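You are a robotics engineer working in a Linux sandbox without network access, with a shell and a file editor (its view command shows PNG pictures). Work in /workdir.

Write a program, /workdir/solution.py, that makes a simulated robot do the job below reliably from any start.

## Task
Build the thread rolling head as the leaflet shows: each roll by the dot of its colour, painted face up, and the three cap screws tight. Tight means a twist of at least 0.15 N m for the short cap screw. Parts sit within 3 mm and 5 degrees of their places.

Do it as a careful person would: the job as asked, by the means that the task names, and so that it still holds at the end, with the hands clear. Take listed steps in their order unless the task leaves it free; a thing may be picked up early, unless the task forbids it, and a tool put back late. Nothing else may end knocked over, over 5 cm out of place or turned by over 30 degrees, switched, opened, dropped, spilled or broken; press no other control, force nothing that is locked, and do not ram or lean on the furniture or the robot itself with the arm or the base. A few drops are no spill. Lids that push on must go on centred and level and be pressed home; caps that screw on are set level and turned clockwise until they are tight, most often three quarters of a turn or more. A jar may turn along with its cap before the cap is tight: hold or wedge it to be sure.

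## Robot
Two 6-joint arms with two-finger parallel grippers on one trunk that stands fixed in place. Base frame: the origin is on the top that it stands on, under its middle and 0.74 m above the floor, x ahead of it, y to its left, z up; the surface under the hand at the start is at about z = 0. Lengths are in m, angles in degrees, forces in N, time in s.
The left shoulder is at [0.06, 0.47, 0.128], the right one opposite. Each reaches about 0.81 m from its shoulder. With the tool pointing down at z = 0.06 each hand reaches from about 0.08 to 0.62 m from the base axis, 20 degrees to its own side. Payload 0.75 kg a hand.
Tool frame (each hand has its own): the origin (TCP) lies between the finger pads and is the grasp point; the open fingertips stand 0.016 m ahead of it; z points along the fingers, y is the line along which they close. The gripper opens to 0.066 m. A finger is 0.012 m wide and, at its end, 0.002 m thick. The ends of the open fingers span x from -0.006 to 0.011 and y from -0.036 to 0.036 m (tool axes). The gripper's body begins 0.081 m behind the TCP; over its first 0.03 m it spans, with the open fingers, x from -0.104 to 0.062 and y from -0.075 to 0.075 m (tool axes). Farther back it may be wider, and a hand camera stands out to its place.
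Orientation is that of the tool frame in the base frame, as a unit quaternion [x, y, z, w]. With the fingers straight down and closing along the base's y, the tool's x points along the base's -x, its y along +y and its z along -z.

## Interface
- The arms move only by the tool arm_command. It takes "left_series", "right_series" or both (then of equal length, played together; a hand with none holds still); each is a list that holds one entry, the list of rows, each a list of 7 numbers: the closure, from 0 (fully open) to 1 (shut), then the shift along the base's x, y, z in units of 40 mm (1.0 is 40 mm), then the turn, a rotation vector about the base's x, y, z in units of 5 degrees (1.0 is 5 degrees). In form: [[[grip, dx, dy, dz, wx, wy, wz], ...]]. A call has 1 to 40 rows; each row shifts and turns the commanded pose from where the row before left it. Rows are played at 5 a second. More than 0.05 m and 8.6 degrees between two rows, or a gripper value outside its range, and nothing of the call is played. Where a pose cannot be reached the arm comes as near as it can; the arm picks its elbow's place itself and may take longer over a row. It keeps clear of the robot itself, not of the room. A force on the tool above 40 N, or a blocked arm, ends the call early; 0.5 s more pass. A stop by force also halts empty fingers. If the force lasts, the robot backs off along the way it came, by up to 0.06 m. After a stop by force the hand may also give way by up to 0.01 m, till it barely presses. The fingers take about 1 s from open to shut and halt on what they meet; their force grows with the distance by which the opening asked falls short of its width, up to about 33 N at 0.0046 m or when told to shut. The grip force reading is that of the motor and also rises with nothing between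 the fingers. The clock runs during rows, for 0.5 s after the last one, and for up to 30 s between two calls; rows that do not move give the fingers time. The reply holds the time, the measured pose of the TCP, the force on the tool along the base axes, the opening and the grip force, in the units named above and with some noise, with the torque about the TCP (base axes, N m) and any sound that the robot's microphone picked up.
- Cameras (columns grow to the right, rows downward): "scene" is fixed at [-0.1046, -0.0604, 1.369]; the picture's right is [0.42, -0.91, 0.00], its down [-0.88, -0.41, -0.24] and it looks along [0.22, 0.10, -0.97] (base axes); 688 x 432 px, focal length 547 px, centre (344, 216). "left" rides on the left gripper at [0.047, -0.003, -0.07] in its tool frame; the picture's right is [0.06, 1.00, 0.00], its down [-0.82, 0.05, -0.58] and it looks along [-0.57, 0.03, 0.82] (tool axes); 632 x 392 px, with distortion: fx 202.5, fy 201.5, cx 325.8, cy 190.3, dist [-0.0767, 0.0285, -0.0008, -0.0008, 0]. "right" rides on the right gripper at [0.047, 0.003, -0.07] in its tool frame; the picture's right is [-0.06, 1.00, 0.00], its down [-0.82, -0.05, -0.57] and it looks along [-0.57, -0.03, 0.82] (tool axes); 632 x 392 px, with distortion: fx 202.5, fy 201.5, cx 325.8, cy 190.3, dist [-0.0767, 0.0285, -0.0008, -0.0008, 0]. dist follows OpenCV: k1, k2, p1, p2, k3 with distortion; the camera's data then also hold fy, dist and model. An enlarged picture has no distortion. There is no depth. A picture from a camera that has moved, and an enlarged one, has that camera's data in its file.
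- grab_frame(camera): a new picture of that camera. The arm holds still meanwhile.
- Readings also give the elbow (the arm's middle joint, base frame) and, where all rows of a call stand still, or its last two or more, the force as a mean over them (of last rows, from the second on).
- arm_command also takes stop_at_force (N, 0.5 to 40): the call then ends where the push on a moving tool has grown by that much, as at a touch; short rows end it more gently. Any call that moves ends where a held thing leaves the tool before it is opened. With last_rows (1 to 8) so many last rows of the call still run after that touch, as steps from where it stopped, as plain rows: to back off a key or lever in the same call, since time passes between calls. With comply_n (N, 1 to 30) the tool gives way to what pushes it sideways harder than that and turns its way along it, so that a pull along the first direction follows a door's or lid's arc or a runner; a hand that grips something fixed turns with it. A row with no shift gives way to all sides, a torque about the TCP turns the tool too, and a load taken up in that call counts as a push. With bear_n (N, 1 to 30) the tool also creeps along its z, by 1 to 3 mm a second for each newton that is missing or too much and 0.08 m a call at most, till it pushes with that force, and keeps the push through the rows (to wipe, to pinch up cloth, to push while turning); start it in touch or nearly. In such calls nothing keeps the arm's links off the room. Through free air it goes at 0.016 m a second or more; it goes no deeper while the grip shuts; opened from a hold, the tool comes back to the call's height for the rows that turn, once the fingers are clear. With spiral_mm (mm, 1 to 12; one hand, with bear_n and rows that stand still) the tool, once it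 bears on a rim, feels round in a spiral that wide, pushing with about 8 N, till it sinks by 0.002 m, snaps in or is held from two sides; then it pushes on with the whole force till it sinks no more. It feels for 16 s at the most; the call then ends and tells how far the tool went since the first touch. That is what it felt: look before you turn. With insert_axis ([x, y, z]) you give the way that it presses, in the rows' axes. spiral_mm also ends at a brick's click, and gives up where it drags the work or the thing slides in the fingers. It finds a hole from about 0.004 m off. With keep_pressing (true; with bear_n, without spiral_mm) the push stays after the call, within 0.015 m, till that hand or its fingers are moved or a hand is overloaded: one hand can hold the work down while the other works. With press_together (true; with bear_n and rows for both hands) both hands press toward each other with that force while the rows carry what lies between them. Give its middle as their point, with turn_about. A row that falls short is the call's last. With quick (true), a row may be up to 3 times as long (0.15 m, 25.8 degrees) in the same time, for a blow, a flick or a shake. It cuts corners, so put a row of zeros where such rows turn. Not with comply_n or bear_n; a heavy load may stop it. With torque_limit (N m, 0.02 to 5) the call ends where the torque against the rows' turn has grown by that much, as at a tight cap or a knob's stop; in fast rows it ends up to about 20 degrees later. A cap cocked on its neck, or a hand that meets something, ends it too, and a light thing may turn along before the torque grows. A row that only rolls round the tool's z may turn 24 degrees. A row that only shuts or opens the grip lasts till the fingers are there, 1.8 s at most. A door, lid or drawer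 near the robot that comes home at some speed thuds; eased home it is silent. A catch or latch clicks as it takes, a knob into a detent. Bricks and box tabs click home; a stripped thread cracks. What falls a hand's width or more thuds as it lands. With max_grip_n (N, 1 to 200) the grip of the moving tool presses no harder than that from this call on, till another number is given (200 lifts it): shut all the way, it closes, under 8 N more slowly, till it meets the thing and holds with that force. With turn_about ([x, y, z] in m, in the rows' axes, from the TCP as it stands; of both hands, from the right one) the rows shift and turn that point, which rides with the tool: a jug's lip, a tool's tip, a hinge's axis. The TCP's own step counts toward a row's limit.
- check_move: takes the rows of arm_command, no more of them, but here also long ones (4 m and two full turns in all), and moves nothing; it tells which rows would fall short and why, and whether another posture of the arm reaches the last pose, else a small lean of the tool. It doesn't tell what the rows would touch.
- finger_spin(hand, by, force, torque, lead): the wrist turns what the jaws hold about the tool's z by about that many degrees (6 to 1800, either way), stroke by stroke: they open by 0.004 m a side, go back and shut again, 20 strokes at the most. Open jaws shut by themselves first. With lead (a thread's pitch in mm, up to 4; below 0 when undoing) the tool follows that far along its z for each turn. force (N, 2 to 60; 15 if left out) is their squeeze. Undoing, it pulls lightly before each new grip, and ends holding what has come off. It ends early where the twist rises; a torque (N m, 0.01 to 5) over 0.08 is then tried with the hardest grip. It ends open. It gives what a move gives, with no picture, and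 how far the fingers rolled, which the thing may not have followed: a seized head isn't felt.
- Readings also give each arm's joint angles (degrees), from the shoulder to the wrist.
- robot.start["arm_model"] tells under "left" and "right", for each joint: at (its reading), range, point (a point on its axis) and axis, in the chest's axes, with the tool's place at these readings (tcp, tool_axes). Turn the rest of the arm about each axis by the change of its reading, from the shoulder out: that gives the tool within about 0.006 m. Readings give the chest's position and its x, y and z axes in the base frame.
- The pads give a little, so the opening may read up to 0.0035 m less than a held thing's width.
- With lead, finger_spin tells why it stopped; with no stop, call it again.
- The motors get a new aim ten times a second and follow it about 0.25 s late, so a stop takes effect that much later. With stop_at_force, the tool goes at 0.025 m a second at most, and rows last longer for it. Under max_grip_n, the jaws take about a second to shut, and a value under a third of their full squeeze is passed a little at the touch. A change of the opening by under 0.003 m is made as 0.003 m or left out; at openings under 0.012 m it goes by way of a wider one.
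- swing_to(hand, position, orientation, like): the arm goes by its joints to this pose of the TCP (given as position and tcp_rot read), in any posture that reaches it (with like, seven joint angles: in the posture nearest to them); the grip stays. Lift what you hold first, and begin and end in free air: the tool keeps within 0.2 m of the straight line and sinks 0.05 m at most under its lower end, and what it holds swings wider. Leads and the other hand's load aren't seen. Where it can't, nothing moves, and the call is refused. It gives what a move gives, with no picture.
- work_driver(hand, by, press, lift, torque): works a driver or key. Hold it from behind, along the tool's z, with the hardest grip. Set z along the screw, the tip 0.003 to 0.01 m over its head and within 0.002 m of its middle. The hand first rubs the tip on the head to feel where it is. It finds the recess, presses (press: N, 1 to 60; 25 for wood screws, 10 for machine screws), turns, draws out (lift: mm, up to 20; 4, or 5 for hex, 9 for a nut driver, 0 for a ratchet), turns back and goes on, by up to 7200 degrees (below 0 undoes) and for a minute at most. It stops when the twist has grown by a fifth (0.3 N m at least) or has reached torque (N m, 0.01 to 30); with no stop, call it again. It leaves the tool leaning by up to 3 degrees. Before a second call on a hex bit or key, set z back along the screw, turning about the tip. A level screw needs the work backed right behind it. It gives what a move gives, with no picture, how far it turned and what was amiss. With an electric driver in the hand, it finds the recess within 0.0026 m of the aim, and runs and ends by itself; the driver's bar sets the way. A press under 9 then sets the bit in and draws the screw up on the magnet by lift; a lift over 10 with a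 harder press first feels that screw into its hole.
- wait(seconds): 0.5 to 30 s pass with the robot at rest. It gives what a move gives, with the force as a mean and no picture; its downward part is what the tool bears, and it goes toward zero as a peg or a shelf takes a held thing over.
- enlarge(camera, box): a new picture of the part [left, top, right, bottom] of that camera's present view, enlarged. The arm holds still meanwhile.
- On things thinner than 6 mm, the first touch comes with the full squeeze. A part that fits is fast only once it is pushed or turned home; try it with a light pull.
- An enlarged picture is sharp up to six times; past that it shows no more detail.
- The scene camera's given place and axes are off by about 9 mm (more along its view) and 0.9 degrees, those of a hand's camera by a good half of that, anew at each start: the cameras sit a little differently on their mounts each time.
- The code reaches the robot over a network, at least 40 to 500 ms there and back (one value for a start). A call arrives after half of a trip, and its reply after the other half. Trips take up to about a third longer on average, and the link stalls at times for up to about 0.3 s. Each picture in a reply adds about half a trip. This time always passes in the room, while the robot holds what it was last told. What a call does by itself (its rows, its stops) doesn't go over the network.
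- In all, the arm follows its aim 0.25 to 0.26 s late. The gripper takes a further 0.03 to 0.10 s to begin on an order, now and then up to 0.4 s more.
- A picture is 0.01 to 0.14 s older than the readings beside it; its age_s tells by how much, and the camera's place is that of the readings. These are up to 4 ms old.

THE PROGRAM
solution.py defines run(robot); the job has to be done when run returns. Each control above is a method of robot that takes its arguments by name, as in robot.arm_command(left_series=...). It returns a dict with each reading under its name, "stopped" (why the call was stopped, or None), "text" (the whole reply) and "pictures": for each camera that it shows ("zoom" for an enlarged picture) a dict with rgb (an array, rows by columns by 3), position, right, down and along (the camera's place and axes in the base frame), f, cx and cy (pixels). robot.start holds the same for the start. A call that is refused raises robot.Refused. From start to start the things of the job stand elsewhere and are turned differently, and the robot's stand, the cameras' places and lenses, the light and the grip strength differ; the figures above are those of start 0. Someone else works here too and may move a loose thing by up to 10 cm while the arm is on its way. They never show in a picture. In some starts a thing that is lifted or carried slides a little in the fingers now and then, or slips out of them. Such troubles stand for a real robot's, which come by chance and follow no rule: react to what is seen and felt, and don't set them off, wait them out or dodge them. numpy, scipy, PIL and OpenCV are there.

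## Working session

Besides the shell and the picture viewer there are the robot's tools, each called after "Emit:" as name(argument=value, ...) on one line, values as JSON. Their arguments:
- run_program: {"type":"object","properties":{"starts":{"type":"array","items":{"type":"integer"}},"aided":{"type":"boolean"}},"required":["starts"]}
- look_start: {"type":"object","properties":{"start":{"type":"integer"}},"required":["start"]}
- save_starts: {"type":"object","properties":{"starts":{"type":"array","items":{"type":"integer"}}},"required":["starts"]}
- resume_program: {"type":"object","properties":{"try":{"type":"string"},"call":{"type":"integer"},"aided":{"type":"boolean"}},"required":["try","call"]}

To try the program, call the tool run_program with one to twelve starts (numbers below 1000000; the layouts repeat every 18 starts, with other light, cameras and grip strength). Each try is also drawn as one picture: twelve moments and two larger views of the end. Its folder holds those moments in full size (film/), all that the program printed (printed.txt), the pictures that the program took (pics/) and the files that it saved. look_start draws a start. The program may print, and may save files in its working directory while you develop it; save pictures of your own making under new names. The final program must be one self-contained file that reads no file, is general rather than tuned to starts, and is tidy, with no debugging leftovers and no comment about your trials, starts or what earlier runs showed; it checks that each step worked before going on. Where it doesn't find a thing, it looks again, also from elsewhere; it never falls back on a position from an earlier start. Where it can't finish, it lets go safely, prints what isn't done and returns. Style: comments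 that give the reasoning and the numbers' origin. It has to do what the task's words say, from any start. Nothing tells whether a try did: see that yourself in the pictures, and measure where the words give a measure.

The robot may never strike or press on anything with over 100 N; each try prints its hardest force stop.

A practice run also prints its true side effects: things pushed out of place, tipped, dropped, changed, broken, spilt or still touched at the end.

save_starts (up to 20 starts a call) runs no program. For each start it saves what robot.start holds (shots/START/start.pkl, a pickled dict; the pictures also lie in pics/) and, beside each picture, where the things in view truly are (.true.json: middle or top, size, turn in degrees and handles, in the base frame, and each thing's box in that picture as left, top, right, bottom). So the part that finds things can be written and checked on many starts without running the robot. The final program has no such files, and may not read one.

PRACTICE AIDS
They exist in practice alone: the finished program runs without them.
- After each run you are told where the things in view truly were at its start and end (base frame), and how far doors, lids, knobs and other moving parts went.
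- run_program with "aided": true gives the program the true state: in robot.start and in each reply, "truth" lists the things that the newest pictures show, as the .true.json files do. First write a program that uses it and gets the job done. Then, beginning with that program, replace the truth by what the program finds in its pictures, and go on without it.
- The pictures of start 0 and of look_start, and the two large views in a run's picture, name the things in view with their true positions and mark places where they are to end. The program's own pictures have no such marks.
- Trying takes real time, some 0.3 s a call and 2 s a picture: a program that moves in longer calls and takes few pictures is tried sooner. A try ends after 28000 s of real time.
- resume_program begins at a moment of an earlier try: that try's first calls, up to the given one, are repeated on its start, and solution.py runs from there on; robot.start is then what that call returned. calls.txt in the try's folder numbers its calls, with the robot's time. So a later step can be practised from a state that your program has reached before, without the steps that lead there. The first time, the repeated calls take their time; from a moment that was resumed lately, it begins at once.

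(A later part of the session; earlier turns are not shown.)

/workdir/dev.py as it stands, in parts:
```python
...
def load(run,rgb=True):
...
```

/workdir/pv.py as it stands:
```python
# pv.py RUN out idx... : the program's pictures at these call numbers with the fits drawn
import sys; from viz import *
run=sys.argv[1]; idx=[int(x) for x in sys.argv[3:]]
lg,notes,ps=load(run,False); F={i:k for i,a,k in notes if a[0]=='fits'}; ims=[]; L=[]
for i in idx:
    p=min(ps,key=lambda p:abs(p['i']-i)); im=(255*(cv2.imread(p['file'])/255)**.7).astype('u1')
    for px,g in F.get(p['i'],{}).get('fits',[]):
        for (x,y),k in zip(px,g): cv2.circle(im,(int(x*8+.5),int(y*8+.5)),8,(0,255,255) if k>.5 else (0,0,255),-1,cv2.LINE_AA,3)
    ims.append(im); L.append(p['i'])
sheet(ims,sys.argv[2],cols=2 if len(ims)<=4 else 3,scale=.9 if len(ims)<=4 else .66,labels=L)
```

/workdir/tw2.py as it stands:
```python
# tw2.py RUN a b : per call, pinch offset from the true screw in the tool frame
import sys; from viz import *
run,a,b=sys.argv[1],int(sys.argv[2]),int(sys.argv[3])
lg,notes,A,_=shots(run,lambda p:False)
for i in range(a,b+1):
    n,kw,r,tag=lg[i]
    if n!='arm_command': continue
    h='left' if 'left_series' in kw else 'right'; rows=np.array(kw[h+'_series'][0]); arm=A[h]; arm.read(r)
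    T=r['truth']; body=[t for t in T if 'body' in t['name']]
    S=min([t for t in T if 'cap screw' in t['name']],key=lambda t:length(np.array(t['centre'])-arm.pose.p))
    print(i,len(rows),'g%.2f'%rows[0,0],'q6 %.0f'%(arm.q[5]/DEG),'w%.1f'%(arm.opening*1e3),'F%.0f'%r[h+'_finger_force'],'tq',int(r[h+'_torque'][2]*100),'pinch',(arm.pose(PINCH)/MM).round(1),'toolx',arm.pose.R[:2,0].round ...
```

```bash
cd /workdir; grep -n -B14 -A6 -m1 "TROUBLE the screw is not seated" runs/026_start45/say.txt | cut -c1-200 | grep -v trim; echo; grep -n "seated screw\|TROUBLE\|fallen" runs/026_start45/say.txt | cut -c1-160 | tail -42 | head -30
```

```text
265-[446 823s] TROUBLE the fingers missed the screw
266-[476 850s] survey: missing [] head [255.5 -11.9  -0.3] 0.97 leaflet(495,-10) leaflet(495,-9) spindle block(385,126) screw block(416,-97)
267-[480 865s]   head 1.0 0.25 [0.5 0.5 0.3] [0.  0.  0.1]
268-[480 865s]   play plate 0 0.79 0.59 [-0.8  0.2  0.3] [-0. -0. -1.]
269-[480 865s]   seated screw 0 0.25 0.65 [-0.5  0.   7.6] [ 0.1 -0.3 -0. ]
270-[482 866s]   head 0.96 0.29 [-0.  -0.1 -0. ] [-0.  0. -0.]
271-[482 866s]   play plate 0 0.83 0.67 [-0.8  0.2  0.3] [-0.   0.  -1.1]
272-[482 866s]   seated screw 0 0.22 0.62 [-0.9  0.2  5.2] [-0.   0.1 -0. ]
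273-[485 875s]   head 1.0 0.38 [-0.3  0.1 -0.1] [ 0.  0. -0.]
274-[485 875s]   play plate 0 0.89 0.72 [-0.8  0.5 -0. ] [-0.1  0.  -0.8]
275-[485 875s]   seated screw 0 0.22 0.37 [0.1 0.  4.6] [ 0.   0.2 -0. ]
276-[487 877s]   head 1.0 0.29 [0.2 0.2 0.3] [-0.   0.   0.1]
277-[487 877s]   play plate 0 0.87 0.72 [-0.8  0.6 -0. ] [-0.   0.  -0.8]
278-[487 877s]   seated screw 0 0.1 0.6 [-0.2  0.   4.9] [ 0.1 -0.3  0. ]
279:[487 877s] TROUBLE the screw is not seated on the head
280-[517 903s] survey: missing ['screw'] head [255.7 -11.6  -0.1] 0.96 leaflet(495,-10) leaflet(495,-9) spindle block(385,126) screw block(415,-97)
281-[519 912s]   head 0.96 0.15 [ 0.4  0.2 -0.1] [-0.   0.   0.1]
282-[519 912s]   play plate 0 0.81 0.69 [-0.6  0.4  0.1] [ 0.1 -0.  -1.1]
283-[519 912s]   seated screw 0 0.4 0.4 [0.4 0.7 4.5] [-0.4  0.2  0. ]
284-[519 912s]   seated screw 1 1.0 0.67 [0.3 0.3 8.4] [ 0.2 -0.1 -0. ]
285-[519 912s]   seated screw 2 0.86 0.65 [ 0.2 -0.4  8.3] [-0.2  0.  -0. ]

395:[849 1270s]   seated screw 0 0.42 0.35 [0.4 0.7 4.5] [-0.4  0.3 -0. ]
396:[849 1270s]   seated screw 1 1.0 0.66 [0.3 0.3 8.3] [ 0.1 -0.3  0. ]
397:[849 1270s]   seated screw 2 0.86 0.65 [ 0.4 -0.4  8.5] [-0.2 -0.1 -0. ]
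400:[851 1274s]   seated screw 0 0.11 0.66 [-0. -0.  9.] [ 0.1 -0.3 -0. ]
403:[854 1283s]   seated screw 0 0.15 0.63 [-0.5 -0.2  7.9] [-0.5 -1.   0. ]
404:[854 1283s]   fallen? screw [406.2 639.4   6.5] 686.18 [49 24 48 41 24 65 54 40 33 38] 0.63
405:[854 1283s]   fallen? screw [278.6 638.1   6.5] 554.79 [25 28 63 40 40 40 60 44 43 57] 0.45
406:[854 1283s]   fallen? screw [ 460.6 -599.5    6.5] 436.02 [41 40 64  6 41 37 54 25 45 43] 0.37
407:[854 1283s] fallen screw 1 [398.9 635.5   6.1] [-1.   0.1  0.2] 0.66
410:[856 1290s] TROUBLE the screw is not where it was
414:[888 1325s]   seated screw 0 0.4 0.38 [0.4 0.8 4.5] [-0.3  0.2 -0. ]
415:[888 1325s]   seated screw 1 1.0 0.67 [0.3 0.3 8.3] [ 0.1 -0.1  0. ]
416:[888 1325s]   seated screw 2 0.86 0.65 [ 0.2 -0.4  8.3] [-0.2  0.1 -0. ]
419:[890 1328s]   seated screw 0 0.13 0.66 [-0.3 -0.1  9.5] [ 0.1 -0.   0. ]
422:[893 1337s]   seated screw 0 0.21 0.64 [-0.1  0.2  7.7] [-0.2 -0.1  0. ]
423:[893 1337s]   fallen? screw [404.9 640.6   6.5] 849.69 [52 54 46 34 41 39 39 44 30 32] 0.45
424:[893 1337s]   fallen? screw [276.3 637.3   6.5] 442.0 [23 24 70 42 20 67 72 58 26 23] 0.48
425:[893 1337s]   fallen? screw [ 460.4 -599.4    6.5] 414.78 [37 42 64 24 40 39 54 30 44 39] 0.37
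437:[942 1386s]   fallen? screw [375.9  -3.1   6.5] 98.87 [66 59 52 28 35 42 56 25 59 64] 0.28
438:[942 1386s]   fallen? screw [375.8  -2.8   6.5] 104.65 [40 57 54 27 40 47 73 18 39 66] 0.28
446:[966 1410s] TROUBLE no screw is to be seen
450:[998 1445s]   seated screw 0 0.46 0.37 [0.4 0.7 4.4] [-0.4  0.3 -0. ]
451:[998 1445s]   seated screw 1 1.0 0.65 [0.3 0.3 8.3] [ 0.3 -0.1  0. ]
452:[998 1445s]   seated screw 2 0.83 0.65 [ 0.3 -0.3  8.3] [-0.2 -0.  -0. ]
455:[1000 1448s]   seated screw 0 0.13 0.66 [-0.6 -0.3  8.6] [-0.1  0.4  0. ]
458:[1003 1458s]   seated screw 0 0.18 0.63 [-0.1  0.1  8.6] [-0.2 -0.3 -0. ]
459:[1003 1458s]   fallen? screw [401.8 640.1   6.5] 794.36 [29 47 48 32 45 49 62 31 40 29] 0.72
460:[1003 1458s]   fallen? screw [278.6 637.2   6.5] 416.1 [59 18 77 49 16 45 63 50 29 44] 0.3
461:[1003 1458s]   fallen? screw [ 462.1 -598.8    6.5] 348.24 [49 53 87 31 52 50 63 36  6 67] 0.28
462:[1003 1458s] fallen screw 1 [399.1 636.1   6.1] [-1.   0.   0.2] 0.62
```

```bash
cd /workdir; grep -n -B10 -A12 -m1 "TROUBLE" runs/026_start50/say.txt | cut -c1-260 | grep -v trim; python3 ev.py runs/026_start50; tail -14 runs/026_start50/say.txt | cut -c1-200
```

```text
133-[250 420s]   seated blue roll 1 0.52 0.96 [-0.2 -0.1  1.1] [ 0.3 -0.2 -0. ]
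134-[250 420s] fetch yellow roll left 6.38 [144.8 -99.8  14.2] lean 22.53
135-[253 432s]   look yellow roll [100 100 100 100] [-0.   0.4  0.2] 0.22
137-[257 440s]     again [-0.3  0.6 -2.1]
138-[258 442s]     down [ 0. -1.  2.] [-74.9  42.4  65.2 -21.6  61.2  66.5]
139-[259 443s]   shut 34.5 32.7 [-1.7  0.9 -2.7]
140-[260 445s] deliver yellow roll 2 1.56 lean 22.63
141-[262 449s]   load 0.88 0.95 grip [ 0.1  0.3 -0.1] foot [-0.   0.2 -0.1] [ 0.  -0.4 -0.5]
142-[263 449s]   head 0.6 0.41 [-0.  -0.1 -1.1] [ 0.  -0.1 -0.6]
143:[263 449s] TROUBLE the head is not where it was
144-[279 465s] STOP stopped in row 12 (left hand): the held thing left the tool; the commanded pose is now the measured one [] [  6.3 -25.8 106.6   0.1  97.7   4.1] [  6.  -25.7 106.9  -0.   97.6   4.1]
145-[288 471s] survey: missing ['yellow roll'] head [263.1  50.7  -0.1] 0.93 leaflet(535,145) leaflet(535,145) screw(377,29) screw(489,-20) plate(382,382) screw(422,127) screw block(367,-130) spindle block(325,203)
146-[290 480s]   head 0.99 0.7 [-0.5  0.3  0.2] [-0.   0.1  0. ]
147-[290 480s]   seated red roll 0 0.55 1.0 [-0.1 -0.5  0.9] [ 0.1 -0.1 -0. ]
148-[290 480s]   seated blue roll 1 0.53 0.96 [-0.3 -0.2  1.1] [-0.1  0.  -0. ]
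149-[290 480s]   seated yellow roll 2 0.04 0.92 [-1.2  0.4 -2.6] [-0.1 -1.  -0. ]
150-[292 482s]   head 0.9 0.72 [-0.2  0.   0. ] [ 0.  -0.1  0. ]
151-[292 482s]   seated yellow roll 2 0.03 0.81 [-0.4 -0.3 -0.8] [-0.1  0.1  0. ]
152-[296 492s]   head 0.8 0.66 [ 0.4  0.2 -0.1] [-0.1 -0.1 -0. ]
153-[296 492s]   seated yellow roll 2 0.02 0.88 [-0.7 -0.5  0.2] [ 0.7 -0.5 -0. ]
154-[300 498s] closer: missing ['yellow roll']
155-[304 501s] closer: missing ['yellow roll']
runs/026_start50
  279 465.1s survey STOP stopped in row 12 (left hand): the held thing left the tool; the comma rows 12
  279 survey heard: thud
  279 survey yellow thread roll [0.193 0.278 0.311] -> [0.272 0.486 0.018] yaw -79.0->-93.0 tilt 90 (last seen 278)
[523 773s] survey: missing [] head [263.   50.9  -0.1] 0.94 leaflet(535,145) leaflet(535,145) screw(422,127) screw(489,-20) plate(383,382) screw(377,29) screw block(367,-130) spindle block(325,203)
[523 773s] deliver yellow roll 2 6.23 lean 51.95
[526 789s]   load 0.83 0.94 grip [ 0.1  0.  -0.1] foot [ 0.1 -0.  -0.1] [ 0.  0. -0.]
[527 789s]   head 0.38 0.53 [-0.1 -0.6 -1.2] [-0.  -0.1  0.2]
[527 789s] TROUBLE the head is not where it was
[555 814s] survey: missing [] head [262.9  50.7  -0.2] 0.94 leaflet(535,145) leaflet(535,145) plate(382,382) screw(377,29) screw(422,127) screw(489,-20) screw block(367,-130) spindle block(325,203)
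[555 814s] deliver yellow roll 2 6.24 lean 51.98
[558 830s]   slid? 0.79 0.79 [-0.  0.  0.]
[558 830s]   load 0.79 0.95 grip [0.7 0.  1.8] foot [0.5 0.  2. ] [-0.  -1.2  0. ]
[559 830s]   head 0.36 0.43 [-0.   0.  -0.9] [-0.2 -0.1  0.1]
[559 830s] TROUBLE the head is not where it was
[560 832s] put aside yellow roll
[562 838s]   load 0.95 0.95 grip [0.  0.  0.1] foot [-0.   0.   0.2] [ 0.  -0.1 -0. ]
[564 842s]   lower to -2.0 [-0.3  0.6 -0. ] [-0.5  0.9  7.8] 34.3
```

```bash
cd /workdir; python3 pv.py runs/026_start45 v/a.png 480 482 485 487; python3 pv.py runs/026_start50 v/b.png 263 527 559 290; sed -n 235,265p runs/026_start45/say.txt | cut -c1-170
```

```text
[407 742s]   head 0.98 0.25 [ 0.2 -0.4  0.1] [ 0. -0.  0.]
[407 742s]   play plate 0 0.86 0.43 [ 0.2  1.4 -0.2] [-0.1  0.1 -0.2]
[407 742s]   seated screw 2 0.8 0.65 [-0.4  0.2  8.3] [-0.   0.2  0. ]
[411 752s]   head 1.0 0.25 [ 0.1 -0.3 -0. ] [ 0. -0.  0.]
[411 752s]   play plate 0 0.78 0.57 [-0.   1.   0.2] [-0.  -0.  -0.5]
[411 752s]   seated screw 0 1.0 0.65 [ 0.1 -0.2  7.7] [-0.1 -0.  -0. ]
[412 753s] tighten 0 left 0.0 height 8.0
[414 757s]     trim -0.15 [ 1.3 -2.2  2.9]
[416 760s]     down [ 0.5 -0.2 -0.6] [-63.   38.8  54.8   0.4  86.   -1.1]
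[419 766s]     trim -1.14 [0.9 0.8 1.3]
[420 767s]     trim -0.98 [ 0.5  1.2 -2.2]
[421 768s]     trim 0.32 [-0.7  0.7 -5.1]
[422 770s]     trim 0.77 [-0.3 -1.   1.1]
[423 772s]     trim 0.87 [-1.7  1.5 -4.8]
[424 773s]     trim 0.05 [-0.9  1.7 -4.6]
[426 783s]   stroke 6.89 12.0 1.0 [ 1.4 -0.7  2.2]
[429 790s]     trim -0.57 [ 1.  -0.7  2.8]
[430 792s]     trim -0.3 [0.3 0.2 0.7]
[432 802s]   stroke 5.79 11.4 -4.0 [ 1.1 -0.3  2. ]
[435 809s]     trim -0.29 [ 1.1 -1.5  3.2]
[436 810s]     trim -2.11 [ 2.4 -0.   2.1]
[437 812s]     trim -1.93 [1.8 0.8 2.9]
[438 813s]     trim -1.06 [0.7 0.9 3.3]
[439 814s]     trim -0.27 [0.1 0.4 3.6]
[440 816s]     trim -2.3 [2.4 0.4 2.3]
[441 817s]     trim -2.22 [2.2 0.5 2.4]
[442 818s]     trim -2.04 [2.  0.6 2.6]
[443 819s]     trim -1.61 [1.7 0.2 2.9]
[444 820s]     trim -1.24 [1.3 0.1 3. ]
[445 822s]     trim 0.24 [-0.2 -0.1  3.6]
[446 823s] TROUBLE the fingers missed the screw
```

View /workdir/v/a.png

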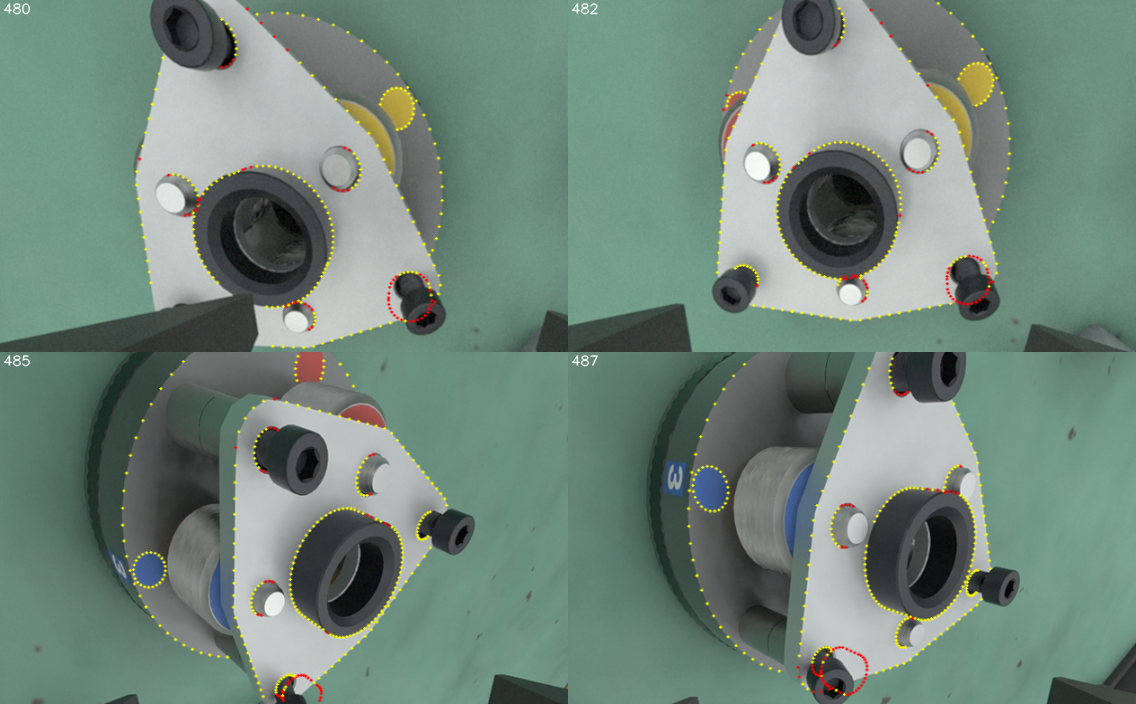

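View /workdir/v/b.png

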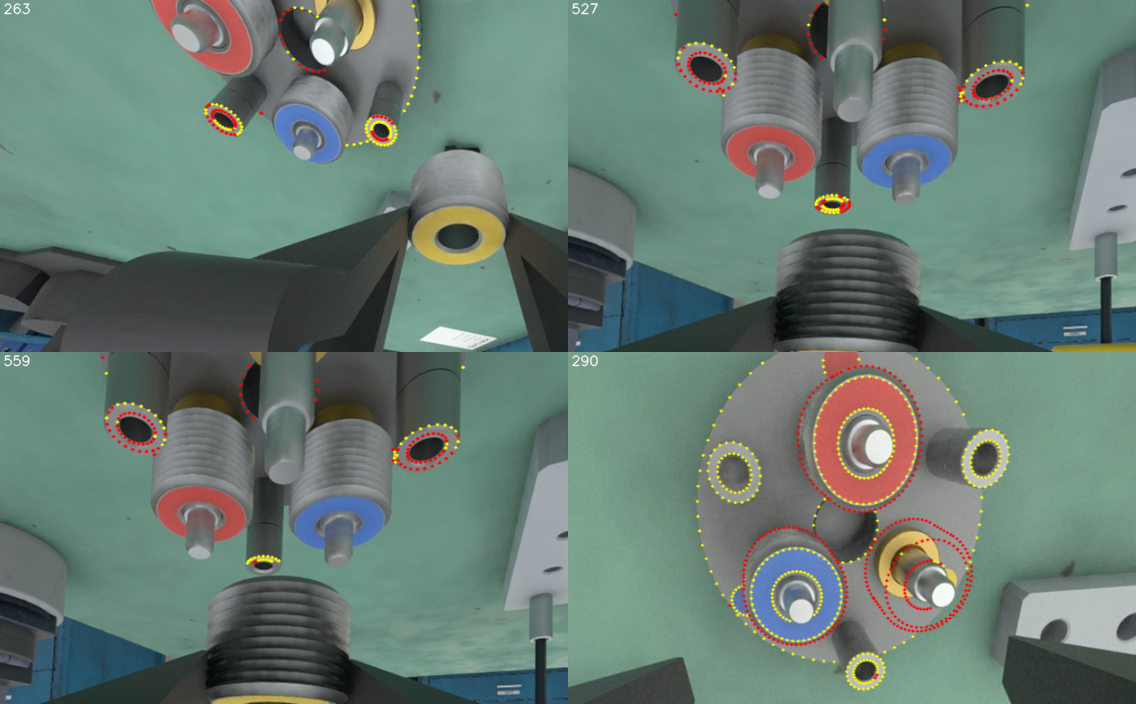

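```bash
cd /workdir; sed -i "s/S\['centre'\],S\['yaw'\],/S['centre'],S['yaw'],'tilt',S['tilt'],/" tw2.py; python3 tw2.py runs/026_start45 413 449 | cut -c1-150; for r in runs/026_start*; do echo $r; grep "TROUBLE\|CAUGHT" $r/say.txt | cut -c1-130 | head -7; done
```

```text
413 3 g0.65 q6 -1 w22.4 F0 tq -1 pinch [300.7  -2.  123.2] toolx [-0.5  0.9] | [0.305, -0.003, 0.079] -98.0 tilt 0 -81.0 
414 6 g0.65 q6 -1 w22.4 F0 tq -1 pinch [300.6  -4.2 113.5] toolx [-0.5  0.9] | [0.305, -0.003, 0.079] -98.0 tilt 0 -81.0 
415 7 g0.65 q6 -1 w22.4 F0 tq -1 pinch [300.3  -3.   93.7] toolx [-0.5  0.9] | [0.305, -0.003, 0.079] -98.0 tilt 0 -81.0 
416 6 g0.65 q6 -1 w22.4 F0 tq -2 pinch [299.8  -2.2  92. ] toolx [-0.5  0.9] | [0.305, -0.003, 0.079] -98.0 tilt 0 -81.0 
417 3 g0.65 q6 -1 w22.4 F0 tq 1 pinch [299.8  -2.2  92.2] toolx [-0.5  0.9] | [0.305, -0.003, 0.079] -98.0 tilt 0 -81.0 
418 8 g0.65 q6 -160 w22.4 F0 tq 1 pinch [303.3  -7.4  91.1] toolx [ 0.1 -1. ] | [0.305, -0.003, 0.079] -98.0 tilt 0 -81.0 
419 6 g0.65 q6 -160 w22.4 F0 tq 0 pinch [301.6  -3.9  93.9] toolx [ 0.1 -1. ] | [0.305, -0.003, 0.079] -98.0 tilt 0 -81.0 
420 3 g0.65 q6 -160 w22.4 F0 tq 2 pinch [301.2  -3.5  90.4] toolx [ 0.1 -1. ] | [0.305, -0.003, 0.079] -98.0 tilt 0 -81.0 
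421 3 g0.65 q6 -160 w22.4 F0 tq 4 pinch [300.   -4.   87.5] toolx [ 0.1 -1. ] | [0.305, -0.003, 0.079] -98.0 tilt 0 -81.0 
422 6 g0.65 q6 -160 w22.4 F0 tq 2 pinch [300.3  -5.7  93.7] toolx [ 0.1 -1. ] | [0.305, -0.003, 0.079] -98.0 tilt 0 -81.0 
423 6 g0.65 q6 -160 w22.4 F0 tq -1 pinch [299.   -3.2  87.8] toolx [ 0.1 -1. ] | [0.305, -0.003, 0.079] -98.0 tilt 0 -81.0 
424 3 g0.65 q6 -159 w22.4 F0 tq 0 pinch [299.7  -2.9  88. ] toolx [ 0.1 -1. ] | [0.305, -0.003, 0.079] -98.0 tilt 0 -81.0 
425 3 g1.00 q6 -159 w12.0 F33 tq 2 pinch [300.8  -2.7  88.2] toolx [ 0.1 -1. ] | [0.305, -0.004, 0.079] -98.0 tilt 0 -81.0 
426 40 g1.00 q6 159 w12.0 F33 tq 1 pinch [302.1  -5.4  93.6] toolx [ 0.7 -0.7] | [0.308, -0.006, 0.084] -56.0 tilt 1 -81.0 
427 3 g0.65 q6 158 w22.8 F0 tq 0 pinch [302.1  -5.4  94.2] toolx [ 0.7 -0.7] | [0.304, -0.003, 0.082] -59.0 tilt 22 -81.0 
428 15 g0.65 q6 -160 w22.8 F0 tq -1 pinch [301.5  -8.8  93.8] toolx [ 0.1 -1. ] | [0.304, -0.003, 0.082] -59.0 tilt 22 -81.0 
429 6 g0.65 q6 -159 w22.8 F0 tq 1 pinch [301.7  -5.4  94.3] toolx [ 0.1 -1. ] | [0.304, -0.003, 0.082] -59.0 tilt 22 -81.0 
430 6 g0.65 q6 -159 w22.8 F0 tq 3 pinch [300.9  -4.5  92.2] toolx [ 0.1 -1. ] | [0.304, -0.003, 0.082] -59.0 tilt 22 -81.0 
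431 3 g1.00 q6 -160 w11.6 F33 tq 0 pinch [301.2  -4.4  92.2] toolx [ 0.1 -1. ] | [0.306, -0.001, 0.082] -58.0 tilt 24 -81.0 
432 40 g1.00 q6 159 w11.4 F33 tq -4 pinch [301.8  -5.   92.3] toolx [ 0.7 -0.7] | [0.304, -0.002, 0.082] -17.0 tilt 21 -81.0 
433 3 g0.65 q6 159 w23.4 F0 tq -2 pinch [301.8  -5.3  90.9] toolx [ 0.7 -0.7] | [0.304, -0.002, 0.082] -18.0 tilt 22 -81.0 
434 15 g0.65 q6 -160 w23.4 F0 tq 4 pinch [301.9  -7.4  93.7] toolx [ 0.1 -1. ] | [0.308, -0.005, 0.079] 11.0 tilt 21 -81.0 
435 6 g0.65 q6 -159 w23.4 F0 tq 0 pinch [301.8  -6.2  93.6] toolx [ 0.1 -1. ] | [0.309, -0.005, 0.079] 14.0 tilt 22 -81.0 
436 6 g0.65 q6 -160 w23.6 F0 tq 1 pinch [303.1  -4.7  92.5] toolx [ 0.1 -1. ] | [0.309, -0.005, 0.079] 15.0 tilt 24 -81.0 
437 3 g0.65 q6 -160 w23.4 F1 tq 1 pinch [302.4  -3.9  93.2] toolx [ 0.1 -1. ] | [0.309, -0.004, 0.079] 15.0 tilt 23 -81.0 
438 3 g0.65 q6 -160 w23.4 F0 tq -2 pinch [301.4  -3.8  93.7] toolx [ 0.1 -1. ] | [0.308, -0.004, 0.079] 15.0 tilt 19 -81.0 
439 3 g0.65 q6 -160 w23.4 F0 tq -1 pinch [300.8  -4.3  94. ] toolx [ 0.1 -1. ] | [0.308, -0.004, 0.079] 15.0 tilt 18 -81.0 
440 6 g0.65 q6 -160 w23.6 F0 tq -2 pinch [303.1  -4.3  92.7] toolx [ 0.1 -1. ] | [0.309, -0.004, 0.079] 15.0 tilt 24 -81.0 
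441 3 g0.65 q6 -160 w23.6 F0 tq -3 pinch [302.9  -4.1  92.8] toolx [ 0.1 -1. ] | [0.309, -0.004, 0.079] 15.0 tilt 24 -81.0 
442 3 g0.65 q6 -160 w23.6 F1 tq 1 pinch [302.7  -4.1  92.9] toolx [ 0.1 -1. ] | [0.309, -0.004, 0.079] 15.0 tilt 23 -81.0 
443 3 g0.65 q6 -160 w23.6 F1 tq 4 pinch [302.4  -4.4  93.2] toolx [ 0.1 -1. ] | [0.309, -0.004, 0.079] 15.0 tilt 22 -81.0 
444 3 g0.65 q6 -160 w23.6 F1 tq 0 pinch [302.   -4.6  93.4] toolx [ 0.1 -1. ] | [0.309, -0.004, 0.079] 15.0 tilt 21 -81.0 
445 3 g0.65 q6 -160 w23.6 F0 tq -4 pinch [300.5  -4.8  94. ] toolx [ 0.1 -1. ] | [0.308, -0.005, 0.079] 14.0 tilt 18 -81.0 
446 3 g1.00 q6 -160 w0.0 F26 tq -2 pinch [294.6  -9.4  96.6] toolx [ 0.1 -1. ] | [0.309, -0.005, 0.079] 28.0 tilt 22 -81.0 
448 9 g1.00 q6 -160 w0.0 F26 tq 0 pinch [288.5 -11.5 122.8] toolx [ 0.1 -1. ] | [0.309, -0.005, 0.079] 28.0 tilt 22 -81.0 
runs/026_start44
[681 1378s] TROUBLE the fingers missed the screw
runs/026_start45
[446 823s] TROUBLE the fingers missed the screw
[487 877s] TROUBLE the screw is not seated on the head
[597 996s] TROUBLE no screw is to be seen
[707 1117s] TROUBLE no screw is to be seen
[817 1236s] TROUBLE no screw is to be seen
[856 1290s] TROUBLE the screw is not where it was
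[966 1410s] TROUBLE no screw is to be seen
runs/026_start46
[235 457s] TROUBLE the fingers missed the blue roll
[355 698s] TROUBLE the screw was not in the fingers as it had been taken
runs/026_start47
[197 387s] TROUBLE the left arm was stopped: stopped in row 7 (left hand): the held thing left the tool; the commanded pose is now
[311 605s] TROUBLE the left arm was stopped: stopped in row 8 (left hand): the held thing left the tool; the commanded pose is now
[820 1659s] TROUBLE the screw is stuck above its seat
runs/026_start48
[290 522s] TROUBLE the left arm was stopped: stopped in row 5 (left hand): the held thing left the tool; the commanded pose is now
[329 580s] TROUBLE the left arm was stopped: stopped in row 9 (left hand): the held thing left the tool; the commanded pose is now
[426 752s] CAUGHT screw
[438 773s] CAUGHT screw
[449 792s] CAUGHT screw
[463 816s] CAUGHT screw
[464 819s] TROUBLE the screw catches on its way down
runs/026_start49
[101 175s] CAUGHT spindle
[264 479s] TROUBLE the right arm was stopped: stopped in row 4 (right hand): the held thing left the tool; the commanded pose is n
[363 655s] CAUGHT screw
runs/026_start50
[263 449s] TROUBLE the head is not where it was
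[335 547s] TROUBLE the head is not where it was
[367 588s] TROUBLE the head is not where it was
[399 628s] TROUBLE the head is not where it was
[431 668s] TROUBLE the head is not where it was
[463 709s] TROUBLE the head is not where it was
[495 749s] TROUBLE the head is not where it was
runs/026_start51
[118 218s] TROUBLE the spindle has slipped out of the fingers
[271 502s] TROUBLE the fingers missed the red roll
[383 717s] TROUBLE the left arm was stopped: stopped in row 13 (left hand): the held thing left the tool; the commanded pose is no
runs/026_start52
runs/026_start53
[234 396s] TROUBLE the fingers missed the blue roll
[347 586s] TROUBLE the fingers missed the screw
[751 1340s] TROUBLE the screw is stuck above its seat
[830 1454s] TROUBLE the screw is stuck above its seat
[873 1516s] TROUBLE the left arm was stopped: stopped in row 35 (left hand): the held thing left the tool; the commanded pose is n
[999 1745s] TROUBLE the fingers missed the screw
runs/026_start54
runs/026_start59
[777 1426s] TROUBLE the left arm was stopped: stopped in row 1 (left hand): the held thing left the tool; the commanded pose is no
[831 1526s] TROUBLE the left arm was stopped: stopped in row 33 (left hand): the held thing left the tool; the commanded pose is n
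```

```bash
cd /workdir; cat > rs.py <<'E'
import pickle,sys,glob,numpy as np
D=np.pi/180
for run in sorted(glob.glob(sys.argv[1])):
    lg,notes=pickle.load(open(run+'/log.pkl','rb'))
    for arm in ('left',):
        N=[(i,k) for i,a,k in notes if a[0]=='play' and a[1]==arm and not k['touching']]
        rows=[]
        for i,k in N:
            r=np.array(lg[i][1][arm+'_series'][0])
            if len(r)>=5 and np.abs(r[-3:,1:]).max()==0: rows.append(np.r_[(k['q']-k['at'])/D,k['way'],k['at']/D,(k['at']-k['before'])/D])
        R=np.array(rows); s=run[-7:]+' n%3d'%len(R)
        for j in (0,1,2):
            for w in (1,-1):
                m=R[:,6+j]==w; e=R[m,j]*w
                s+=' | j%d%s %5.2f±%.2f'%(j+1,'+-'[w<0],e.mean(),e.std())
        print(s)
E
python3 rs.py 'runs/026_start*'
```

```text
start44 n106 | j1+ -0.05±0.35 | j1- -0.04±0.16 | j2+  0.02±0.16 | j2-  0.09±0.19 | j3+ -0.01±0.29 | j3-  0.02±0.37
start45 n 51 | j1+  0.14±0.23 | j1-  0.02±0.14 | j2+ -0.01±0.23 | j2- -0.02±0.25 | j3+  0.00±0.35 | j3- -0.10±0.23
start46 n106 | j1+ -0.03±0.08 | j1- -0.06±0.10 | j2+ -0.02±0.14 | j2-  0.05±0.12 | j3+ -0.02±0.20 | j3-  0.04±0.30
start47 n132 | j1+ -0.04±0.11 | j1-  0.02±0.15 | j2+  0.01±0.15 | j2- -0.02±0.13 | j3+ -0.03±0.21 | j3- -0.02±0.25
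start48 n120 | j1+ -0.01±0.12 | j1-  0.01±0.10 | j2+ -0.00±0.20 | j2-  0.06±0.19 | j3+ -0.04±0.29 | j3- -0.07±0.33
start49 n109 | j1+ -0.05±0.18 | j1- -0.10±0.12 | j2+ -0.02±0.19 | j2-  0.11±0.13 | j3+  0.04±0.29 | j3-  0.01±0.36
start50 n 38 | j1+  0.02±0.10 | j1-  0.03±0.18 | j2+ -0.01±0.15 | j2-  0.02±0.00 | j3+  0.03±0.28 | j3-  0.35±0.00
start51 n122 | j1+ -0.07±0.14 | j1- -0.07±0.12 | j2+  0.02±0.15 | j2-  0.10±0.07 | j3+ -0.07±0.19 | j3-  0.01±0.20
start52 n 97 | j1+ -0.01±0.13 | j1-  0.06±0.14 | j2+ -0.01±0.19 | j2-  0.17±0.15 | j3+  0.02±0.33 | j3- -0.08±0.31
start53 n147 | j1+  0.03±0.11 | j1-  0.03±0.10 | j2+  0.04±0.15 | j2-  0.14±0.15 | j3+  0.02±0.25 | j3-  0.09±0.23
start54 n 99 | j1+  0.03±0.13 | j1-  0.03±0.13 | j2+ -0.03±0.18 | j2-  0.07±0.10 | j3+ -0.03±0.23 | j3- -0.15±0.38
start59 n123 | j1+ -0.02±0.14 | j1-  0.01±0.13 | j2+ -0.02±0.15 | j2-  0.10±0.15 | j3+ -0.00±0.21 | j3- -0.05±0.24
```

```bash
cd /workdir; for s in 44 47 53 59; do echo == $s; grep "tighten \|stroke\|pull \|TROUBLE\|seated screw" runs/026_start$s/say.txt | sed -n '/tighten /,$p' | sed 's/  */ /g; s/^\[\([0-9]*\) [0-9]*s\]/\1/' | cut -c1-110 | awk '/stroke/{printf "%s:%s/%s ", $1,$3,$4; next}{print}' | head -48; done
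```

```text
== 44
419 tighten 0 left 0.0 height 8.0
429:6.89/11.9 438:5.78/10.5 445:4.68/10.5 450:3.57/10.5 454:2.46/10.5 458:1.35/10.5 462:0.6/10.5 486 pull 16 [5, 1, 2, 3, 0, 3] 0.0 [-1.6 2. -0.5] 29.7 [(72, -42.0)]
506 pull 16 [7, 7, 14, 19, 24, 24] 0.6 [-0.4 -0. -0.1] 29.1 [(71, -108.0)]
512 pull 3 [5, 22, 24] 0.6 [-0. -0. 0.] 28.9 [(71, -109.0)]
518 pull 3 [1, 16, 25] 0.6 [ 0.1 -0.3 0. ] 29.0 [(71, -110.0)]
524 seated screw 0 1.0 0.65 [-0.1 0.4 0.9] [-0. -0.1 0. ]
527 seated screw 1 0.8 0.62 [0.2 0.3 8.1] [0.1 0.1 0. ]
528 tighten 1 left 2.0 height 8.0
538:6.89/10.5 544:5.78/10.5 549:4.67/10.5 554:3.57/10.5 559:2.46/10.5 564:1.35/10.5 569:0.6/10.5 608 pull 11 [6, 14, 15, 17, 26, 23] 0.6 [ 0.1 -0.2 -0. ] 28.7 [(71, -94.0)]
614 pull 3 [8, 23, 26] 0.6 [0.3 0.3 0.1] 28.7 [(71, -95.0)]
620 pull 3 [1, 18, 16] 0.6 [-0.1 0.1 -0.3] 28.7 [(71, -96.0)]
627 pull 4 [1, 20, 23, 20] 0.8 [-0.2 0.3 0.3] 28.9 [(71, -97.0)]
633 seated screw 1 1.0 0.66 [-0. 0.2 -0.6] [-0.1 0.1 0. ]
636 seated screw 2 0.86 0.66 [-0.2 0.5 8.5] [ 0.1 -0.1 -0. ]
637 tighten 2 left 0.0 height 8.0
649:6.89/11.6 654:5.78/10.5 660:4.67/10.5 665:3.56/10.5 681 TROUBLE the fingers missed the screw
715 seated screw 2 1.0 0.65 [-0.4 0.4 4.1] [0.1 0. 0. ]
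716 tighten 2 left 0.0 height 3.56
725:2.46/10.5 732:1.35/10.5 737:0.6/10.5 770 pull 5 [-5, 2, 19, 25, 19] 0.8 [ 0.1 0.1 -0. ] 28.8 [(71, 9.0)]
778 pull 3 [10, 24, 23] 0.6 [ 0.4 -0.5 0.3] 28.8 [(71, 8.0)]
784 pull 3 [8, 30, 21] 0.6 [ 0.1 -0.2 0.1] 28.7 [(71, 7.0)]
790 seated screw 2 1.0 0.65 [-0.3 0.3 0.7] [-0.1 0.1 0. ]
== 47
481 tighten 0 left 0.0 height 8.0
491:6.89/10.6 497:5.78/10.6 503:4.67/10.6 510:3.56/11.7 518:2.44/11.7 524:1.33/10.6 531:0.6/10.6 557 pull 21 [10, 12, 23, 21, 24, 24] 0.6 [ 0.6 -1. 0. ] 30.8 [(71, -57.0)]
567 pull 4 [11, 26, 20, 15] 0.6 [-0.2 -1.2 -0.6] 31.3 [(71, -57.0)]
573 pull 3 [25, 27, 24] 0.8 [-0.2 -0.2 0.6] 30.8 [(71, -58.0)]
579 seated screw 0 1.0 0.69 [-0.1 -0.3 0.8] [-0. -0.1 0. ]
582 seated screw 1 0.86 0.65 [-0.3 -0.3 8.2] [-0.2 0.1 0. ]
583 tighten 1 left 6.0 height 8.0
593:6.89/10.6 599:5.78/10.6 607:4.67/10.6 612:3.56/10.6 617:2.45/10.6 622:1.34/10.6 629:0.6/10.6 676 pull 18 [8, 14, 16, 20, 28, 24] 0.8 [-0.5 -0.5 -0.3] 31.0 [(71, 31.0)]
685 pull 3 [16, 21, 25] 0.8 [-0.1 -0.1 0.2] 30.9 [(71, 30.0)]
691 pull 3 [8, 24, 17] 0.6 [-0. 1. 0.1] 30.8 [(71, 29.0)]
697 seated screw 1 0.97 0.65 [-0.2 -0.3 0.6] [-0.2 0. -0. ]
700 seated screw 2 0.91 0.65 [ 0.3 -0.4 9.3] [-0.1 0.1 -0. ]
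701 tighten 2 left 0.0 height 8.0
714:6.89/10.6 722:5.78/10.6 730:4.67/10.6 736:3.56/10.6 745:2.44/10.6 751:1.33/11.4 757:0.6/10.6 802 pull 15 [10, 13, 19, 21, 24, 17] 1.1 [-1.1 -0. -0.1] 31.0 [(71, -13.0)]
808 pull 3 [19, 31, 19] 0.8 [-0.1 -1. 0.2] 31.1 [(71, -14.0)]
814 pull 3 [19, 25, 25] 0.6 [-0.1 -0.7 0. ] 30.5 [(71, -15.0)]
820 seated screw 2 1.0 0.65 [-0.6 0.6 2.5] [-0.2 -0.2 0. ]
820 TROUBLE the screw is stuck above its seat
854 seated screw 2 1.0 0.65 [ 0.1 -0.6 1.6] [0.1 0. 0. ]
855 tighten 2 left 0.0 height 2.54
870:1.42/10.6 876:0.6/11.9 889 pull 9 [5, 2, -4, 15, 27, 23] 0.6 [-1.8 0.7 -1.1] 31.6 [(71, -19.0)]
896 pull 3 [12, 21, 27] 0.6 [-0.5 0.2 -0.3] 31.2 [(71, -19.0)]
906 pull 5 [9, 13, 11, 14, 16] 0.7 [ 0.7 -0.2 0.3] 30.9 [(71, -20.0)]
912 seated screw 2 1.0 0.65 [-0.2 -0.3 0.6] [-0.1 0. -0. ]
== 53
506 tighten 0 left 0.0 height 8.0
516:6.89/10.6 521:5.78/10.6 527:4.67/10.6 532:3.56/10.6 538:2.45/10.6 547:1.35/10.6 551:0.6/10.6 604 pull 21 [5, 10, 14, 23, 21, 21] 0.8 [ 0.9 -0.2 -0. ] 28.1 [(71, -109.0)]
611 pull 3 [13, 24, 23] 0.6 [-0.6 0. -0.2] 28.2 [(71, -110.0)]
619 pull 3 [13, 24, 23] 0.6 [-0.2 -0. -0.1] 27.8 [(71, -111.0)]
625 seated screw 0 0.97 0.65 [-0.1 0.3 0.6] [ 0.1 0.1 -0. ]
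628 seated screw 1 0.94 0.65 [-0.2 0.3 8.3] [ 0.2 -0.1 0. ]
629 tighten 1 left 0.0 height 8.0
638:6.89/10.6 644:5.78/10.6 651:4.67/10.6 658:3.56/10.6 663:2.45/10.6 669:1.34/10.6 676:0.6/10.6 724 pull 19 [7, 9, 12, 17, 22, 16] 0.6 [ 0.3 -0.1 -0.3] 27.8 [(71, 30.0)]
731 pull 3 [9, 23, 20] 0.6 [-0.3 -0.5 0. ] 27.7 [(71, 29.0)]
738 pull 3 [8, 19, 23] 0.6 [0.7 0.9 0. ] 28.4 [(71, 28.0)]
745 pull 4 [8, 25, 21, 20] 1.0 [-1. -1.2 0.3] 27.9 [(71, 27.0)]
751 seated screw 1 1.0 0.65 [-0.8 -0.3 2.1] [ 0.3 -0.2 -0. ]
751 TROUBLE the screw is stuck above its seat
784 seated screw 1 1.0 0.65 [-0.8 0.1 2.8] [ 0. -0.1 -0. ]
785 tighten 1 left 0.0 height 2.1
795:0.99/11.8 802:0.6/11.2 809 pull 3 [5, 25, 20] 0.6 [ 0.1 -0.2 -0.3] 27.8 [(71, 24.0)]
817 pull 4 [6, 20, 23, 20] 1.0 [ 0.2 -0.1 -0.1] 28.0 [(71, 24.0)]
824 pull 3 [19, 20, 24] 1.0 [ 0.1 -0.5 0.1] 28.3 [(71, 23.0)]
830 seated screw 1 1.0 0.66 [-0.7 0.1 2.3] [ 0.1 -0.1 -0. ]
830 TROUBLE the screw is stuck above its seat
863 seated screw 1 1.0 0.65 [0.8 0.3 1.4] [-0.1 0.4 0. ]
864 tighten 1 left 0.0 height 2.34
873 TROUBLE the left arm was stopped: stopped in row 35 (left hand): the held thing left the tool; the command
907 seated screw 1 1.0 0.65 [-0.2 0.2 0.4] [ 0. -0. -0.]
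908 tighten 1 left 0.0 height 1.23
917:0.6/11.4 926 pull 3 [13, 21, 14] 1.0 [0.4 0.7 0.6] 27.9 [(71, 21.0)]
936 pull 3 [12, 24, 22] 0.6 [-0.2 -0.3 -0.2] 27.9 [(71, 20.0)]
943 pull 3 [12, 23, 19] 0.6 [ 0.1 -0.2 0.1] 27.8 [(71, 20.0)]
950 pull 3 [8, 28, 24] 0.6 [-0.4 0.8 0.3] 28.0 [(71, 20.0)]
956 seated screw 1 1.0 0.65 [-0.5 -0. 1.5] [ 0.1 -0.1 0. ]
959 seated screw 2 0.97 0.65 [-0.2 0.5 8.4] [0.1 0.1 0. ]
960 tighten 2 left 0.0 height 8.0
971:6.89/10.6 978:5.78/10.6 985:4.67/10.6 990:3.56/11.6 995:2.45/11.8 999 TROUBLE the fingers missed the screw
1033 seated screw 2 1.0 0.65 [-0.2 0.4 3.2] [ 0.2 -0.2 -0. ]
1034 tighten 2 left 0.0 height 2.45
1046:1.34/12.0 1051:0.6/10.6 1090 pull 12 [8, 6, 14, 22, 23, 22] 0.8 [-0.5 -0.2 -0.9] 28.2 [(71, -105.0)]
1098 pull 3 [11, 23, 21] 0.6 [ 0.4 -0.7 -0.1] 28.4 [(71, -106.0)]
1105 pull 3 [5, 26, 20] 0.6 [ 0.2 -0.1 0.2] 28.1 [(71, -107.0)]
1111 seated screw 2 1.0 0.65 [-0.2 0.3 0.8] [0.1 0. 0. ]
== 59
422 tighten 0 left 6.0 height 8.0
434:6.89/10.7 441:5.78/10.7 447:4.67/10.7 455:3.56/10.7 463:2.44/10.7 469:1.33/10.7 473:0.6/10.7 514 pull 13 [3, 5, 8, 15, 13, 12] 0.8 [-0.3 0.1 0.6] 23.3 [(71, -64.0)]
520 pull 3 [18, 11, 15] 0.8 [-0.2 0.7 0.5] 23.2 [(71, -65.0)]
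528 pull 3 [15, 15, 15] 0.8 [0.1 0.3 0.4] 22.8 [(71, -66.0)]
535 pull 3 [11, 17, 16] 0.7 [-0.1 1.4 -0.2] 23.4 [(71, -67.0)]
541 pull 3 [8, 10, 21] 0.7 [-0.3 -1. -0.1] 23.2 [(71, -68.0)]
548 pull 4 [4, 17, 10, 17] 0.8 [-0.2 0. 0.2] 23.3 [(71, -68.0)]
555 pull 3 [18, 15, 12] 0.8 [0.1 0.5 0.2] 23.5 [(71, -69.0)]
562 pull 3 [17, 13, 12] 1.0 [-0.4 -0.2 -0. ] 22.7 [(71, -70.0)]
569 pull 3 [12, 14, 14] 0.8 [-0.1 0. 0.1] 23.5 [(71, -71.0)]
576 pull 3 [7, 20, 11] 0.8 [-0. 0.3 -0.1] 22.3 [(71, -72.0)]
583 pull 3 [14, 16, 15] 0.8 [-0.1 -0.6 0.3] 23.5 [(71, -72.0)]
590 pull 3 [11, 19, 14] 0.7 [-0.3 0.1 0.3] 23.1 [(71, -73.0)]
596 seated screw 0 0.97 0.65 [0.1 0.3 0.4] [0. 0.1 0. ]
599 seated screw 1 0.86 0.62 [-0. 0.5 8.1] [ 0.1 -0.1 0. ]
600 tighten 1 left 0.0 height 8.0
609:6.89/10.7 616:5.78/10.7 623:4.67/10.7 629:3.56/10.7 635:2.45/10.7 641:1.34/10.7 647:0.6/10.7 694 pull 15 [4, 6, 19, 19, 13, 10] 1.0 [ 0.4 -0.2 -0.1] 22.9 [(71, -67.0)]
701 pull 3 [19, 17, 8] 1.0 [0.1 1. 0.3] 22.5 [(71, -69.0)]
708 pull 3 [13, 11, 17] 0.7 [-0.2 -0.9 0.2] 23.6 [(71, -70.0)]
715 pull 3 [12, 16, 17] 0.7 [-0.1 0.3 -0. ] 23.4 [(71, -71.0)]
723 pull 3 [15, 17, 16] 0.7 [-0.2 0.2 -0. ] 23.1 [(71, -71.0)]
730 pull 3 [17, 16, 18] 0.7 [-0.3 -1. 0.2] 22.8 [(71, -72.0)]
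738 pull 3 [10, 20, 15] 0.7 [-0.1 -0.7 -0.3] 22.7 [(71, -73.0)]
746 pull 4 [6, 18, 14, 16] 1.0 [-0.1 0.3 -0.2] 23.4 [(71, -73.0)]
752 seated screw 1 1.0 0.65 [-0.6 -0. 0.1] [ 0. -0. -0.]
755 seated screw 2 0.89 0.62 [-0.1 0.5 8.6] [ 0.1 0. -0. ]
756 tighten 2 left 0.0 height 8.0
765:6.89/10.7 770:5.78/10.7 777 TROUBLE the left arm was stopped: stopped in row 1 (left hand): the held thing left the tool; the commande
811 seated screw 2 1.0 0.62 [-0.1 0.5 6.3] [0.1 0. 0. ]
812 tighten 2 left 0.0 height 6.31
821:5.2/10.7 826:4.09/10.7 831 TROUBLE the left arm was stopped: stopped in row 33 (left hand): the held thing left the tool; the command
865 seated screw 2 1.0 0.62 [-0.1 0.5 3.5] [0. 0. 0.]
866 tighten 2 left 0.0 height 2.98
875:1.87/10.7 883:0.76/10.7 888:0.6/10.7 913 pull 22 [5, 5, 5, 11, 14, 11] 0.7 [ 0.5 0.7 -0.8] 22.6 [(71, -24.0)]
921 pull 4 [6, 20, 18, 14] 1.0 [ 0.2 -0.3 -0.1] 22.4 [(71, -26.0)]
928 pull 3 [14, 18, 12] 1.0 [0.2 0.2 0.3] 22.9 [(71, -27.0)]
934 pull 3 [7, 18, 10] 0.7 [-0.3 0.2 0.4] 23.0 [(71, -28.0)]
942 pull 3 [13, 15, 12] 0.7 [ 0.1 -0.3 0.2] 22.8 [(71, -29.0)]
949 pull 3 [8, 18, 15] 1.0 [ 0.5 -0.8 -0.1] 23.0 [(71, -30.0)]
959 pull 3 [8, 21, 22] 0.7 [-0.4 0.6 -0.1] 23.3 [(71, -30.0)]
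966 pull 3 [7, 17, 16] 0.7 [ 0.3 -0.8 -0.1] 23.0 [(71, -31.0)]
973 pull 4 [8, 19, 14, 18] 1.0 [-0.1 0.1 0.1] 22.3 [(71, -31.0)]
979 seated screw 2 0.97 0.65 [-0. 0.3 0.8] [0. 0.1 0. ]
```

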